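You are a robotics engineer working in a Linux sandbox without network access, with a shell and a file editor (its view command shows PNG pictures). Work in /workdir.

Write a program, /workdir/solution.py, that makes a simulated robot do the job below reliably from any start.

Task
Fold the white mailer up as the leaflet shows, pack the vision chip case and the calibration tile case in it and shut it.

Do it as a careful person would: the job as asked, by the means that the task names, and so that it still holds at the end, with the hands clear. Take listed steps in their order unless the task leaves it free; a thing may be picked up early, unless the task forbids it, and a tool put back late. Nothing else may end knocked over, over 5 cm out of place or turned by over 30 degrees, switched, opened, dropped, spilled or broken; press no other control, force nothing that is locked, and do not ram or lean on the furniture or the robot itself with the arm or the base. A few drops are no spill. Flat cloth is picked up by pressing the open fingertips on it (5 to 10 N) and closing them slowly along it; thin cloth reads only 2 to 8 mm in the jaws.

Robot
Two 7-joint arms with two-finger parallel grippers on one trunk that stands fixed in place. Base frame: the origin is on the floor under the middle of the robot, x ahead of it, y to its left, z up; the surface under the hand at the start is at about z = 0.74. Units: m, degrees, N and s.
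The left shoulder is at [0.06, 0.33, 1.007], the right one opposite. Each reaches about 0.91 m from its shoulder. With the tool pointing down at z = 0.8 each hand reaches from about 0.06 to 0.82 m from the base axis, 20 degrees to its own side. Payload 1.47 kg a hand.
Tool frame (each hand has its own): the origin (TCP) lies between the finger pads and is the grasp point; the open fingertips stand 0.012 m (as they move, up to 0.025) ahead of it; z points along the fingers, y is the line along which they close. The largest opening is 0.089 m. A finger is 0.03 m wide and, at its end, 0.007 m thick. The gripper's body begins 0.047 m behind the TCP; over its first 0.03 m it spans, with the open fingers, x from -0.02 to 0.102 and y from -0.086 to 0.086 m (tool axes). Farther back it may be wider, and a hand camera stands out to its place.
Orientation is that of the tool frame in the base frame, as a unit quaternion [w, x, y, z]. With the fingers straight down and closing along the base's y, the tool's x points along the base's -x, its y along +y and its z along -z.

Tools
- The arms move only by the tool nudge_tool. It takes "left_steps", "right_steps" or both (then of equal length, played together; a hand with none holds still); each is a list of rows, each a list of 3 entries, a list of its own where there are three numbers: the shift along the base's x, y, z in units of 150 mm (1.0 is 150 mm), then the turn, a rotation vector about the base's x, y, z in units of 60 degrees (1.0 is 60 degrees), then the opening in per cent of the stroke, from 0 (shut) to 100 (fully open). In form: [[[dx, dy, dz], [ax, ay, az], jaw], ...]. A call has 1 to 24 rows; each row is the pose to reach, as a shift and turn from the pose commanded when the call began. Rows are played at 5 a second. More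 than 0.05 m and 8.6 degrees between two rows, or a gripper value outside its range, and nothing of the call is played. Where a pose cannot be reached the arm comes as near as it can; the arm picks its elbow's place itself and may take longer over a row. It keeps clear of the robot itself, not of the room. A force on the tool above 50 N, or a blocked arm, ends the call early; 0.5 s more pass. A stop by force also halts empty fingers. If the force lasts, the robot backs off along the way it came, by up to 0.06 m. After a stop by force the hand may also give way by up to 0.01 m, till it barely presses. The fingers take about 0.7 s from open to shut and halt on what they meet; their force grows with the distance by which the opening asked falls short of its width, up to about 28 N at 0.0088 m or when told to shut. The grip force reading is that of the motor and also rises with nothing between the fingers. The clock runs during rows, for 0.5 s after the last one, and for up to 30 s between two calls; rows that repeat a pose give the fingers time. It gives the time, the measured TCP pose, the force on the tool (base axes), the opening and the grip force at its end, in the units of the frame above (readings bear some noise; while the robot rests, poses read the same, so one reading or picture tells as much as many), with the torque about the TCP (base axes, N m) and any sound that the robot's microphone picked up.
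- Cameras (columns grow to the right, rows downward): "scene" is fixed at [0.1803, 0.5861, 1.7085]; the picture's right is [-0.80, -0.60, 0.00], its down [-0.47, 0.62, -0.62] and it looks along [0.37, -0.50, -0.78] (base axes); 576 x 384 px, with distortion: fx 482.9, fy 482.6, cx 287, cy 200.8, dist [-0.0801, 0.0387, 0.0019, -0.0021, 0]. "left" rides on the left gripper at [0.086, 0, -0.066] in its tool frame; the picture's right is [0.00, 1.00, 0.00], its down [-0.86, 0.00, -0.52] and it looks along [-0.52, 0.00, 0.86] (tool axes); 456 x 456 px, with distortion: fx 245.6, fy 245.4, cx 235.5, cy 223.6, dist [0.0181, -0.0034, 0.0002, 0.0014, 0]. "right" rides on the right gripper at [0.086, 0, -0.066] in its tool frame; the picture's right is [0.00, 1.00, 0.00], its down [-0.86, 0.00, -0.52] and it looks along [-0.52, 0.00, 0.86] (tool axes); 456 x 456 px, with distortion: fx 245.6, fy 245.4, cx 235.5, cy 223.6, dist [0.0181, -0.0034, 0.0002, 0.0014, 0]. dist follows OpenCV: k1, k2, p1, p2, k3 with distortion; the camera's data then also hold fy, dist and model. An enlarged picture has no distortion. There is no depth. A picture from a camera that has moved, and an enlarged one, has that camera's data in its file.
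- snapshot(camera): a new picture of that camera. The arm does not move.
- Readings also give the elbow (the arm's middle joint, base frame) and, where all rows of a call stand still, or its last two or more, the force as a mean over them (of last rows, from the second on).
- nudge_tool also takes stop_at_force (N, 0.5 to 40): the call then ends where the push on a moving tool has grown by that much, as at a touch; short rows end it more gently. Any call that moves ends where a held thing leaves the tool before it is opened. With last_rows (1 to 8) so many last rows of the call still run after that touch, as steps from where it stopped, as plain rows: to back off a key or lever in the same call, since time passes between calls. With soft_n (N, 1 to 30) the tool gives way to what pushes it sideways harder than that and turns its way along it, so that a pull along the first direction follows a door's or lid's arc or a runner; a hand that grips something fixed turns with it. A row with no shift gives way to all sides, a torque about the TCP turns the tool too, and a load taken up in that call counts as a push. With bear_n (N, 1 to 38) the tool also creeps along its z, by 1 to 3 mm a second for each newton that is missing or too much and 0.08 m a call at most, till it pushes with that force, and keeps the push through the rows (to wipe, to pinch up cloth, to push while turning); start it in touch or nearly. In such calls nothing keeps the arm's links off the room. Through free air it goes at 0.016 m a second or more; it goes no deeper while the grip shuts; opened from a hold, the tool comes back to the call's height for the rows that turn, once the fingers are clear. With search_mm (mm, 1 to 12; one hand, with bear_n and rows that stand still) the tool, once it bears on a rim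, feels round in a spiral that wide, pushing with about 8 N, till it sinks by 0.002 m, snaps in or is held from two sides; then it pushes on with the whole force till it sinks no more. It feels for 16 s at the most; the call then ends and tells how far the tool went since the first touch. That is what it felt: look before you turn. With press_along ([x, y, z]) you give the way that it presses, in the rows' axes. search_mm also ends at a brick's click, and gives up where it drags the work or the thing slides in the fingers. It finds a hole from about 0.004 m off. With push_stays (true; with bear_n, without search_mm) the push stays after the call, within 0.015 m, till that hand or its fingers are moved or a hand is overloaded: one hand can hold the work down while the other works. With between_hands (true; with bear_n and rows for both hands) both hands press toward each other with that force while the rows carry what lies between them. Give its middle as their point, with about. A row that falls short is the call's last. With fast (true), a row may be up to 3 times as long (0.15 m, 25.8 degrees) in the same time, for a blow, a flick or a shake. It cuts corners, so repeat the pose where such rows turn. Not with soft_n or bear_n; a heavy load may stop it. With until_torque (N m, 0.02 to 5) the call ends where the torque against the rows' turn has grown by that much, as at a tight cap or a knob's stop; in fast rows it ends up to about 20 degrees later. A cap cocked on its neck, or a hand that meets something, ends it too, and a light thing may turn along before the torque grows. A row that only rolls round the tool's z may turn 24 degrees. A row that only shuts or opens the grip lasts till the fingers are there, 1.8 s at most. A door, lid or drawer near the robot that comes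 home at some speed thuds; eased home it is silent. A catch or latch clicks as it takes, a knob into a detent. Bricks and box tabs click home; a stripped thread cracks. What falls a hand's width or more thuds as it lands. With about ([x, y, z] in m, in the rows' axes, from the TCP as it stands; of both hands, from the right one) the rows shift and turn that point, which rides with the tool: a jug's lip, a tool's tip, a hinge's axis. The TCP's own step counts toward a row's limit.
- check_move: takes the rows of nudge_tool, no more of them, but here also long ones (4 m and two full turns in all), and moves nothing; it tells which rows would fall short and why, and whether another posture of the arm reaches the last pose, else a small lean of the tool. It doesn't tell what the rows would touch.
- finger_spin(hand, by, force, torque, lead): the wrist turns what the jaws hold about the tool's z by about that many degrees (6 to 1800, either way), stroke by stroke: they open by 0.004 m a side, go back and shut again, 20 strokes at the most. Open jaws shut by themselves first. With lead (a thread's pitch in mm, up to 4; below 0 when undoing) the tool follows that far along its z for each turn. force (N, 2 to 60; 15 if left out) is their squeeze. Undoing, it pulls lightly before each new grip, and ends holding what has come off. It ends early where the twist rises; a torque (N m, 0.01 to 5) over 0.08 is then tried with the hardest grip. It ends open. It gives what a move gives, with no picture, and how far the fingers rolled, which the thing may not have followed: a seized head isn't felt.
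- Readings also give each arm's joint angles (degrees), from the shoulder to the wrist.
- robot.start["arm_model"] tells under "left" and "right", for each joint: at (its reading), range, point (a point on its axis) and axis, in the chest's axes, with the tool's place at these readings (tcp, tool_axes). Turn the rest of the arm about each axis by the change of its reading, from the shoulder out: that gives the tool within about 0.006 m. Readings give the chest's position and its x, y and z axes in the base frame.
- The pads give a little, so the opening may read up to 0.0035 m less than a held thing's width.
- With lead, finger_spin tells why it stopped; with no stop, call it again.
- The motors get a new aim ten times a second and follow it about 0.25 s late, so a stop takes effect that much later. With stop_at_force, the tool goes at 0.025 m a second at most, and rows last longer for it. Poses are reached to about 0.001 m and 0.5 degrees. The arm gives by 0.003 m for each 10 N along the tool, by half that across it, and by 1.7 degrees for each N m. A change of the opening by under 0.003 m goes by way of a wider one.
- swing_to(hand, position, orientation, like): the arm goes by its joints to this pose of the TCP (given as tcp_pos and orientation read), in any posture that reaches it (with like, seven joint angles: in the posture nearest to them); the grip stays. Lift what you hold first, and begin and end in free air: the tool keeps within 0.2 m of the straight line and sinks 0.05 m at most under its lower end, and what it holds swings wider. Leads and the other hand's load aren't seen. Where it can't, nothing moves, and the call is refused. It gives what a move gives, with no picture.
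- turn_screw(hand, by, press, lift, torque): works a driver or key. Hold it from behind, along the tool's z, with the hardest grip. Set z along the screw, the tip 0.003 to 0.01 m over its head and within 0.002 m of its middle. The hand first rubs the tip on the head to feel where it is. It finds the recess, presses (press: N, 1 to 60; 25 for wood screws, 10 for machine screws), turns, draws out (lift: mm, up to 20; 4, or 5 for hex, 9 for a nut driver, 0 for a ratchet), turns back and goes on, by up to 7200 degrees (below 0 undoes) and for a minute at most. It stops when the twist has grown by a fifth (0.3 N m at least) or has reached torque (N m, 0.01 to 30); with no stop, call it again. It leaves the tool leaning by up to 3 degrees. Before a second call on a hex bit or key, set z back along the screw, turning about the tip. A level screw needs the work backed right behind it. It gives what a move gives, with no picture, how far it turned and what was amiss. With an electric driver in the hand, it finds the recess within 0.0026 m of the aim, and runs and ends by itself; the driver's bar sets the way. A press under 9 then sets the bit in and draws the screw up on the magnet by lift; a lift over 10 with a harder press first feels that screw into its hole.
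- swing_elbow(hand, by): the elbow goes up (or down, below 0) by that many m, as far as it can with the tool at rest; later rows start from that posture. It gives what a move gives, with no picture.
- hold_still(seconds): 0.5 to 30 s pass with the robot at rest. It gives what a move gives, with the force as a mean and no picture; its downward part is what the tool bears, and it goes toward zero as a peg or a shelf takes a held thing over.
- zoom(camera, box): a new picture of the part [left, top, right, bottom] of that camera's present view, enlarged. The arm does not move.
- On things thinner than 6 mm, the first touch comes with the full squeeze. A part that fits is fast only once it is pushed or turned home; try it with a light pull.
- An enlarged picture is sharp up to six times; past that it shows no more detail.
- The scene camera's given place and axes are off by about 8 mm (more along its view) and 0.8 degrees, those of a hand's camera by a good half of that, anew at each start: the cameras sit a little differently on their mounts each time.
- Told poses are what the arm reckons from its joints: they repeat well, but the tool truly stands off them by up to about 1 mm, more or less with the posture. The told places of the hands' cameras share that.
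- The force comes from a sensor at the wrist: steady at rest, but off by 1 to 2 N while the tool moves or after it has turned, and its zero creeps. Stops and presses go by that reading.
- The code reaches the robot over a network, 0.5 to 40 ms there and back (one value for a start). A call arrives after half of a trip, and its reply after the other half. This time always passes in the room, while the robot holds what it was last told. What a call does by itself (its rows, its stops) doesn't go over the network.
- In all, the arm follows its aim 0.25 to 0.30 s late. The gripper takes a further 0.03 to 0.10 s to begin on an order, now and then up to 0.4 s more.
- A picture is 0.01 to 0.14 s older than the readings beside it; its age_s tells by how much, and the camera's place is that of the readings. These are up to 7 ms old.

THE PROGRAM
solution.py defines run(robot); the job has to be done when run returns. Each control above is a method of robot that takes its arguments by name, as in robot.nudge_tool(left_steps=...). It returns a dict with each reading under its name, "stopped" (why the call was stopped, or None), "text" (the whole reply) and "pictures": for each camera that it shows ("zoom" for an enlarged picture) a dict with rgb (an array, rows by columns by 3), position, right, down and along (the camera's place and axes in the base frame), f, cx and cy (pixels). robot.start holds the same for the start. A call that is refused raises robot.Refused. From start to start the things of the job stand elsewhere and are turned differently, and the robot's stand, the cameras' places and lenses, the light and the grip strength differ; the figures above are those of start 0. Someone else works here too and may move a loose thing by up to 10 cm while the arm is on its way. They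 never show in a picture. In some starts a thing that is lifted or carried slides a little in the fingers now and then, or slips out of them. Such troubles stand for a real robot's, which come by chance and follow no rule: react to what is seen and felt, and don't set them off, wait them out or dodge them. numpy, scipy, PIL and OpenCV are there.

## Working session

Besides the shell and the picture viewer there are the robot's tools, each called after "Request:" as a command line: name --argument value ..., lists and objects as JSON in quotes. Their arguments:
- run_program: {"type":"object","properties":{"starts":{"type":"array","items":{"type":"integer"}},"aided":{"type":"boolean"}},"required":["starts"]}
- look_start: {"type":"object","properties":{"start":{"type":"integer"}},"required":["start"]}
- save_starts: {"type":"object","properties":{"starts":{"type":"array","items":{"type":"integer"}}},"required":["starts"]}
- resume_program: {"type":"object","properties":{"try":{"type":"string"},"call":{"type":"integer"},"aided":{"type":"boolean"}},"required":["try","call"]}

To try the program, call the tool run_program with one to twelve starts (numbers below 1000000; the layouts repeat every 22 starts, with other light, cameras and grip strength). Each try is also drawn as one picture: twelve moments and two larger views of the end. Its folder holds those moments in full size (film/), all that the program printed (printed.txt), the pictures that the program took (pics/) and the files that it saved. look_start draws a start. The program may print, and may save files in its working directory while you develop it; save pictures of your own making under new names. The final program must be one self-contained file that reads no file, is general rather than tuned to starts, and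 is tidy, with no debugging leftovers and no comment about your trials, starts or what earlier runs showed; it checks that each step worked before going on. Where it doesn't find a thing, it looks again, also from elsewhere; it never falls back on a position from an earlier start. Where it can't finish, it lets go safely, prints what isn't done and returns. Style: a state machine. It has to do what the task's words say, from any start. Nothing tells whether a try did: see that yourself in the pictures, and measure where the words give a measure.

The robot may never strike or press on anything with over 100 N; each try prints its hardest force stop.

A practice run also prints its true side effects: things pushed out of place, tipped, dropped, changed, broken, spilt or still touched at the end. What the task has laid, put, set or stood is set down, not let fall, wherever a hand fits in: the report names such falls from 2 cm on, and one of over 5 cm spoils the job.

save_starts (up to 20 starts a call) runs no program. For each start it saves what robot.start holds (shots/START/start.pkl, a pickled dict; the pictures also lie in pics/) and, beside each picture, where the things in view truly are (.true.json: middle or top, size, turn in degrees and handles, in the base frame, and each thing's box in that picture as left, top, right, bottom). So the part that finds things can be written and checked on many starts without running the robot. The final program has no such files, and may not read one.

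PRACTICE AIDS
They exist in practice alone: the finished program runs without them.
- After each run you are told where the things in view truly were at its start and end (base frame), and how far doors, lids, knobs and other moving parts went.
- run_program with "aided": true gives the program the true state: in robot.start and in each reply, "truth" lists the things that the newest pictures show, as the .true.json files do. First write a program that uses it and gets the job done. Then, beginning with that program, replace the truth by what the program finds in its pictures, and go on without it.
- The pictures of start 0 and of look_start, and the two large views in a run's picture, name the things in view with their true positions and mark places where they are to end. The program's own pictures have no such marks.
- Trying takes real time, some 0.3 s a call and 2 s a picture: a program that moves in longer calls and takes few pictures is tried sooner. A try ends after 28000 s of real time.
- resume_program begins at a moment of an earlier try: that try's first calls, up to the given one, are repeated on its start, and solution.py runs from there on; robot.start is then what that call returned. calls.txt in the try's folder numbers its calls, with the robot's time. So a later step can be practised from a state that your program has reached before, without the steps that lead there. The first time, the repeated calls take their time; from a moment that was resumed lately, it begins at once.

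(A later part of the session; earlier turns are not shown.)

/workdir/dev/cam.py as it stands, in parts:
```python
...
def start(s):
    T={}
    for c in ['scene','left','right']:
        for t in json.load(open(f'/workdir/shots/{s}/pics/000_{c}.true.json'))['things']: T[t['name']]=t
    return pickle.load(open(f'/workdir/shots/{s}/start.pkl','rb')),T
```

```bash
cd /workdir; for s in 18 13 5 2; do echo "##### $s"; grep -E "^(==| look| case|TROUBLE| !)" runs/039_start$s/log.txt | cut -c1-170; done
```

```text
##### 18
== find the mailer -16.0 3.0
 look1 47.7 [665.8 -2.8 128.8] err [-0.2 1.2 -0.2] edge=466
== move the cases out of the way 6.0 6.0
 case2 blue mis0.02 [657 337.9 90.8] err [0 0.9 0.8]
 ! 59.5 [left hand out of reach, approached as far as the arm can: row 1]
 case3 blue mis0.06 [657.9 336.1 89.8] err [0.9 -0.9 -0.2]
 case4 black mis0.07 [826.9 -320.7 167.7] err [-0.1 3.3 0.7]
 ! 85.0 [right hand out of reach, approached as far as the arm can: row 1]
 ! 106.2 [right hand out of reach, approached as far as the arm can: row 1]
 case5 black mis0.03 [710.9 -322.5 166.3] err [-2.1 1.5 0.3]
== raise the back wall -4.0 -10.0
 look6 148.5 [640.5 71.5 175.6] err [0.5 1.5 -0.4] mis0.001
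 look7 177.5 [538.7 55.4 -130.4] err [0.7 1.4 -0.4] mis0.001
 look8 206.2 [541.7 21.8 -89.5] err [0.7 1.8 -0.5] mis0.001
 look9 257.5 [538.7 23.5 -89.3] err [1.7 1.5 -0.3] mis0.001 back=74/73
== raise the front wall 2.0 -4.0
 look10 302.1 [543 22.5 -86.5] err [1 1.5 0.5] mis0.003 back=71/70 front=89/87
 look11 320.3 [556.3 20.2 -90] err [1.3 1.2 0] mis0.004 back=69/69 front=89/87
== fold the left ears in 1.0 124.0
 look12 370.5 [555.2 18.9 -90] err [1.2 1.9 0] mis0.002 back=68/68 front=90/88 lfe=88/92 lbe=83/80
== fold the right ears in -4.0 1.0
 look13 414.4 [554.7 21.1 -89.9] err [0.7 2.1 0.1] mis0.001 back=67/67 front=91/88 rfe=86/82 rbe=85/83
== raise the right side wall -3.0 -3.0
 look14 447.2 [555.9 18.2 -90] err [1.9 1.2 0] mis0.001 back=66/66 ro=48/46
== roll the right inner wall in -5.0 -1.0
 ! 488.1 [heard: click, click]
 look15 505.6 [553.6 15.9 -90] err [1.6 1.9 0] mis0.002 back=90/89 ro=89/90
== raise the left side wall -4.0 -3.0
 look16 537.4 [556.2 19.6 -89.9] err [2.2 1.6 0.1] mis0.004 back=88/87 lo=46/44
== roll the left inner wall in -2.0 -3.0
 ! 575.0 [heard: click, click]
 look17 591.1 [555.8 19.6 -90] err [2.8 1.6 0] mis0.001 back=88/87 lo=89/90
== pack the vision chip case -4.0 -3.0
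 case18 blue mis0.01 [620.3 376.5 89.7] err [0.3 0.5 -0.3]
 ! 601.6 [left hand out of reach, approached as far as the arm can: row 1]
 case19 blue mis0.06 [621.2 375.1 89.4] err [1.2 -0.9 -0.6]
 look20 629.1 [556.5 19.8 -90] err [3.5 1.8 0] mis0.001 back=88/87
 case21 blue mis0.02 [561 55.9 0.8] err [1 1.9 0.8]
== pack the calibration tile case -5.0 -3.0
 case22 black mis0.03 [622.1 -346.2 166] err [0.1 3.8 0]
 ! 639.2 [right hand out of reach, approached as far as the arm can: row 1]
 case23 black mis0.04 [620.4 -348.7 165.8] err [-1.6 1.3 -0.2]
 look24 668.8 [555.5 19.7 -89.9] err [2.5 1.7 0.1] mis0.001 back=88/87
 case25 black mis0.03 [558.9 -16.6 1.7] err [1.9 -1.6 1.7]
== fold the tuck flap -4.0 11.0
 look26 703.4 [557.6 150.6 -89.9] err [2.6 1.6 0.1] mis0.016 back=88/87 tuck=59/60
== fold the left lid wing -8.0 13.0
 look27 747.1 [557.4 149.8 -90] err [2.4 1.8 -0] mis0.005 back=90/90 lid=-1/-1 lw=89/88
== fold the right lid wing -13.0 13.0
 look28 791.6 [558.8 151.1 -89.7] err [2.8 1.1 0.3] mis0.013 back=89/90 lid=0/-1 rw=92/90
== shut the lid -12.0 -17.0
 look29 849.1 [557.6 149.9 -90.7] err [0.6 1.9 0.3] mis0.002 lid=90/92 tuck=88/88 front=92/89
 look30 855.2 [558 152.2 -91.3] err [1 4.2 -0.3] mis0.010 lid=105/92 tuck=88/88 front=91/89
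##### 13
== find the mailer -35.0 -48.0
 look1 45.8 [613 -94.2 119] err [-1 -0.2 -0] edge=366
== move the cases out of the way 5.0 4.0
 case2 blue mis0.02 [742.4 283.8 68.4] err [-0.6 0.8 -0.6]
 ! 58.2 [left hand out of reach, approached as far as the arm can: row 1]
 case3 blue mis0.02 [742.7 283.9 69.2] err [-0.3 0.9 0.2]
 case4 black mis0.01 [456.1 -492.7 155.4] err [2.1 0.3 -0.6]
== raise the back wall -2.0 4.0
 look5 109.6 [551.1 71.1 -173.9] err [-0.9 1.1 0.1] mis0.002
 look6 140.0 [440.4 21.1 -90] err [-0.6 1.1 -0] mis0.000
 look7 190.0 [439.3 21.8 -89.7] err [-0.7 0.8 0.3] mis0.001 back=75/74
== raise the front wall 18.0 9.0
 look8 234.7 [444.8 21.2 -86] err [-0.2 1.2 0] mis0.002 back=71/71 front=88/86
 look9 252.9 [490.6 20.7 -89.6] err [-0.4 0.7 0.4] mis0.005 back=70/69 front=88/86
== fold the left ears in 20.0 22.0
 look10 292.9 [489.4 19.3 -89.8] err [-0.6 0.3 0.2] mis0.003 back=67/67 front=89/87 lfe=94/90 lbe=84/81
== fold the right ears in 17.0 24.0
 look11 335.8 [489.9 21.4 -89.9] err [-1.1 0.4 0.1] mis0.002 back=68/68 front=89/87 rfe=86/91 rbe=83/81
== raise the right side wall 18.0 28.0
 look12 368.2 [489.7 19.6 -89.8] err [-0.3 0.6 0.2] mis0.003 back=66/66 ro=46/45
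== roll the right inner wall in 20.0 26.0
 ! 408.5 [heard: click, click]
 look13 425.2 [483.9 17.5 -90.1] err [-1.1 0.5 -0.1] mis0.002 back=89/89 ro=88/90
== raise the left side wall 22.0 20.0
 look14 456.4 [489.1 19 -89.4] err [0.1 -0 0.6] mis0.003 back=88/88 lo=46/45
== roll the left inner wall in 24.0 22.0
 ! 492.9 [heard: click, click]
 look15 506.9 [491.4 20.3 -89.6] err [1.4 0.3 0.4] mis0.001 back=88/87 lo=89/90
== pack the vision chip case 18.0 25.0
 case16 blue mis0.01 [565.5 374.2 68.9] err [-1.5 0.2 -0.1]
 ! 517.6 [left hand out of reach, approached as far as the arm can: row 1]
 case17 blue mis0.03 [566.2 374.8 69.3] err [-0.8 0.8 0.3]
 look18 544.8 [490.7 20.3 -89.6] err [0.7 0.3 0.4] mis0.001 back=88/87
 case19 blue mis0.02 [492.1 56.6 1.4] err [-1.9 1.6 0.4]
== pack the calibration tile case 36.0 24.0
 case20 black mis0.02 [456.5 -493 155.7] err [2.5 0 -0.3]
 ! 555.8 [right hand out of reach, approached as far as the arm can: row 1]
 case21 black mis0.05 [452.9 -494.2 156.4] err [-1.1 -1.2 0.4]
 look22 584.6 [490.7 20.2 -89.6] err [0.7 0.2 0.4] mis0.001 back=88/87
 case23 black mis0.03 [494.2 -16.5 1.6] err [-0.8 -1.5 0.6]
== fold the tuck flap 34.0 85.0
 look24 626.0 [491.1 151.6 -89.7] err [0.1 0.6 0.3] mis0.017 back=88/87 tuck=60/60
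== fold the left lid wing -10.0 4.0
 look25 668.6 [490.4 150.1 -89.8] err [0.4 0.1 0.2] mis0.014 back=91/90 lid=-2/-1 lw=91/90
== fold the right lid wing -1.0 4.0
 look26 712.6 [490.7 151 -89.7] err [0.7 1 0.3] mis0.007 back=90/89 lid=-1/-1 rw=90/89
== shut the lid -2.0 -5.0
 look27 768.6 [483.4 149.6 -91] err [-1.6 0.6 -0] mis0.002 lid=93/91 tuck=88/88 front=92/89
 look28 775.2 [485.1 150.4 -91.6] err [0.1 1.4 -0.6] mis0.008 lid=109/91 tuck=88/88 front=89/89
##### 5
== find the mailer -14.0 -61.0
 look1 49.4 [465.4 -26.2 -66.4] err [1.4 -2.2 -0.4] edge=318
== move the cases out of the way -3.0 -1.0
 case2 blue mis0.02 [495.9 290.8 10.3] err [2.9 -3.2 0.3]
 ! 60.6 [left hand out of reach, approached as far as the arm can: row 1]
 case3 blue mis0.03 [490.5 289.3 10.7] err [-2.5 -4.7 0.7]
 case4 black mis0.06 [676.5 -269.4 156.4] err [1.5 -0.4 0.4]
 ! 83.3 [right hand out of reach, approached as far as the arm can: row 1]
 case5 black mis0.05 [678 -271.3 156.9] err [3 -2.3 0.9]
== raise the back wall -0.0 -4.0
 look6 134.8 [391.7 17.8 -90.6] err [-0.3 -2.2 0.4] mis0.001
 look7 183.7 [390.4 17.7 -90.6] err [-0.6 -3.3 0.4] mis0.001 back=75/74
== raise the front wall 14.0 14.0
 look8 227.7 [395.8 17 -87.9] err [-0.2 -3 0.1] mis0.003 back=72/71 front=88/87
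 look9 247.6 [489.8 20.7 -89.7] err [-0.2 -3.3 0.3] mis0.004 back=71/70 front=88/87
== fold the left ears in 13.0 -1.0
 look10 289.3 [488.6 19 -89.9] err [-0.4 -3 0.1] mis0.003 back=68/68 front=89/87 lfe=87/90 lbe=87/84
== fold the right ears in 11.0 -0.0
 look11 331.8 [490.1 20.9 -90.1] err [0.1 -3.1 -0.1] mis0.001 back=69/68 front=89/87 rfe=93/91 rbe=80/79
== raise the right side wall 13.0 -5.0
 look12 365.1 [489 19.9 -90.4] err [-0 -3.1 -0.4] mis0.002 back=66/66 ro=46/45
== roll the right inner wall in 13.0 -4.0
 ! 406.6 [heard: click, click]
 look13 424.2 [483.3 13.7 -90.4] err [-1.7 -2.3 -0.4] mis0.001 back=90/89 ro=89/90
== raise the left side wall 14.0 -4.0
 look14 455.1 [488.2 20.7 -89.4] err [0.2 -3.3 0.6] mis0.003 back=90/88 lo=48/46
== roll the left inner wall in 16.0 -10.0
 ! 493.8 [heard: click, click]
 look15 508.1 [489.8 20 -89.8] err [-0.2 -3 0.2] mis0.001 back=90/88 lo=89/90
== pack the vision chip case 11.0 -9.0
 case16 blue mis0.01 [523.5 373.4 10.5] err [2.5 -2.6 -0.5]
 ! 517.6 [left hand out of reach, approached as far as the arm can: row 1]
 case17 blue mis0.05 [518.3 372.1 11.3] err [-2.7 -3.9 0.3]
 look18 545.6 [489.7 20.5 -89.8] err [-0.3 -2.5 0.2] mis0.002 back=90/88
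 case19 blue mis0.02 [487.5 53.5 0.7] err [-0.5 -2.5 0.7]
== pack the calibration tile case 61.0 -9.0
 case20 black mis0.03 [517.1 -334.1 156.7] err [2.1 -1.1 -0.3]
 ! 556.7 [right hand out of reach, approached as far as the arm can: row 1]
 case21 black mis0.05 [517.8 -335.5 157.8] err [2.8 -2.5 0.8]
 look22 584.8 [489.9 19.9 -89.8] err [-0.1 -3.1 0.2] mis0.002 back=90/88
 case23 black mis0.04 [488.1 -21.1 2.2] err [-0.9 -6.1 2.2]
== fold the tuck flap 60.0 -2.0
 look24 620.5 [490.3 151.2 -89.8] err [1.3 -2.8 0.2] mis0.010 back=88/87 tuck=61/61
== fold the left lid wing 72.0 -1.0
 look25 669.4 [490.9 148.5 -89.9] err [0.9 -3.5 0.1] mis0.007 back=91/90 lid=-1/-1 lw=93/93
== fold the right lid wing -2.0 8.0
 look26 712.2 [491.3 150.4 -89.9] err [1.3 -3.6 0.1] mis0.010 back=90/90 lid=0/-1 rw=90/88
== shut the lid -3.0 -5.0
 look27 768.6 [489 151.7 -90.1] err [-2 -3.3 -0.1] mis0.002 lid=96/91 tuck=88/88 front=91/89
 look28 774.9 [491.3 154.1 -90.6] err [0.3 -0.9 -0.6] mis0.016 lid=107/91 tuck=88/88 front=88/89
##### 2
== find the mailer -53.0 -51.0
 look1 48.9 [431.4 31.5 -91] err [-0.6 -0.5 -0] edge=316
== move the cases out of the way -2.0 -3.0
 case2 blue mis0.01 [532.3 437.5 152.5] err [-0.7 -1.5 0.5]
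 case3 black mis0.06 [559.5 -303.4 175.9] err [-0.5 0.6 -0.1]
 ! 60.4 [right hand out of reach, approached as far as the arm can: row 1]
 case4 black mis0.05 [558.9 -305.8 176] err [-1.1 -1.8 0]
== raise the back wall -2.0 -0.0
 look5 101.9 [390.6 20.1 -90] err [-2.4 0.1 0] mis0.000
 look6 150.4 [389.6 20.6 -89.8] err [-1.4 -1.4 0.2] mis0.000 back=76/74
== raise the front wall 11.0 15.0
 look7 193.9 [394.9 19.5 -86.6] err [-2.1 -0.5 0.4] mis0.003 back=72/71 front=88/86
 look8 213.1 [488.7 20.5 -89.6] err [-1.3 -0.5 0.4] mis0.004 back=70/70 front=88/86
== fold the left ears in 12.0 -1.0
 look9 255.2 [488.1 19.5 -90] err [-1.9 -0.5 -0] mis0.002 back=69/69 front=88/86 lfe=88/92 lbe=85/82
== fold the right ears in 9.0 -1.0
 look10 297.7 [488 20.5 -90] err [-2 -0.5 -0] mis0.001 back=68/67 front=90/86 rfe=87/91 rbe=85/83
== raise the right side wall 8.0 -6.0
 look11 331.0 [487.7 19.4 -90] err [-2.3 -0.6 0] mis0.001 back=66/66 ro=47/46
== roll the right inner wall in 9.0 -4.0
 ! 373.8 [heard: click, click]
 look12 391.3 [481.1 14.8 -90.7] err [-1.9 -1.2 0.3] mis0.003 back=90/90 ro=89/90
== raise the left side wall 11.0 -5.0
 look13 423.0 [489.3 20 -89.8] err [-0.7 -1 0.2] mis0.003 back=89/89 lo=47/45
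== roll the left inner wall in 14.0 -8.0
 ! 461.0 [heard: click, click]
 look14 475.2 [490.7 20 -89.6] err [0.7 -1 0.4] mis0.002 back=89/88 lo=89/90
== pack the vision chip case 6.0 -6.0
 case15 blue mis0.01 [532.5 437.5 152.9] err [-0.5 -1.5 0.9]
 ! 484.8 [left hand out of reach, approached as far as the arm can: row 1]
 case16 blue mis0.04 [530.5 439.1 152.8] err [-2.5 0.1 0.8]
 ! 495.1 [stopped in row 11 (left hand): the held thing left the tool; the commanded pose is now the measured one]
TROUBLE a move was stopped in row 11 (left hand): the held thing left the tool; the commanded pose is now the measured one
 look17 512.5 [490.4 20.2 -89.7] err [0.4 -0.8 0.3] mis0.002 back=89/88
 case18 blue mis0.04 [497.6 302.3 115.2] err [-2.4 -0.7 0.2]
TROUBLE still to do: pack the vision chip case
== pack the vision chip case 4.0 -4.0
 case19 blue mis0.01 [499.3 301 115.1] err [-0.7 -2 0.1]
 ! 521.6 [left hand out of reach, approached as far as the arm can: row 1]
 case20 blue mis0.04 [497.8 304.4 115.7] err [-2.2 1.4 0.7]
 look21 550.5 [489.4 20.1 -89.6] err [-0.6 -0.9 0.4] mis0.001 back=89/88
 case22 blue mis0.03 [488.9 54.9 1.7] err [-2.1 -0.1 1.7]
== pack the calibration tile case 17.0 -4.0
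 case23 black mis0.06 [517.4 -334.5 176.7] err [1.4 0.5 0.7]
 ! 559.2 [right hand out of reach, approached as far as the arm can: row 1]
 case24 black mis0.09 [516.4 -335.9 175.7] err [0.4 -0.9 -0.3]
 look25 587.8 [490.1 20.2 -89.7] err [0.1 -0.8 0.3] mis0.002 back=89/88
 case26 black mis0.02 [492.6 -17.6 3.2] err [-2.4 -2.6 3.2]
== fold the tuck flap 16.0 20.0
 look27 622.4 [492 150.5 -90.2] err [0 -0.5 -0.2] mis0.011 back=89/88 tuck=60/60
== fold the left lid wing 11.0 25.0
 look28 663.4 [492.3 150.1 -90.3] err [0.3 -0.9 -0.3] mis0.011 back=91/90 lid=-2/-1 lw=91/90
== fold the right lid wing -1.0 25.0
 look29 706.0 [491 151.3 -89.6] err [0 -0.7 0.4] mis0.008 back=89/89 lid=1/-1 rw=91/89
== shut the lid -2.0 -5.0
 look30 763.1 [485.5 152.7 -90.9] err [-2.5 -0.3 0.1] mis0.002 lid=93/91 tuck=88/88 front=91/89
 look31 768.9 [487 154.3 -91.2] err [-1 1.3 -0.2] mis0.011 lid=107/91 tuck=88/88 front=90/89
```

View /workdir/runs/039_start2/film.png

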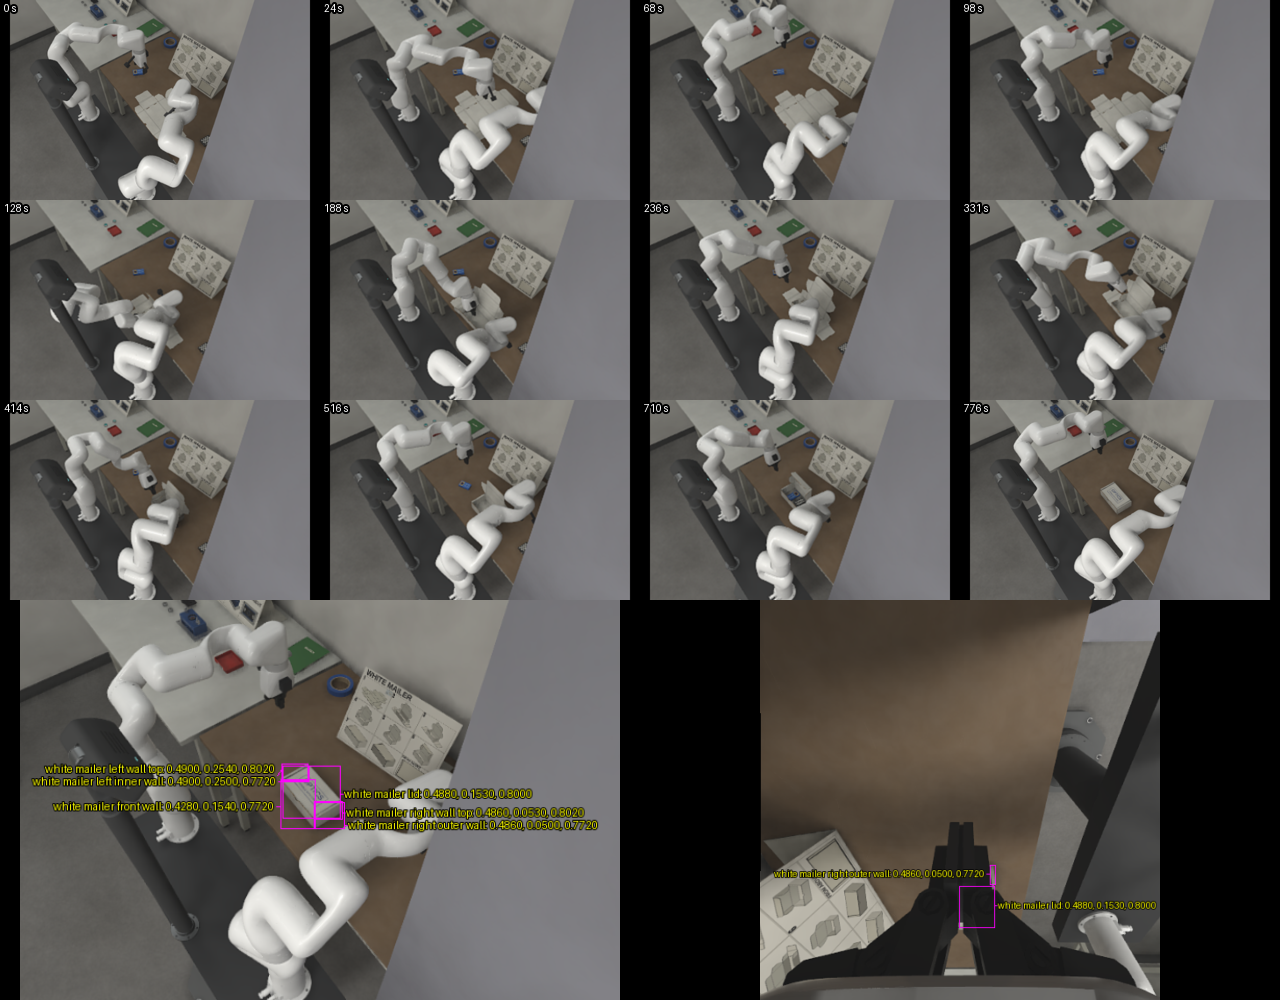

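```bash
cd /workdir && grep -n -i "elbow" runs/039_start2/calls.txt | head; cp solution.py /tmp/sol_039.py; mkdir -p bak && cp -r dev bak/dev_039
```

```text
28:28 60.4 s swing_elbow
229:229 484.8 s swing_elbow
249:249 521.6 s swing_elbow
267:267 559.2 s swing_elbow
```

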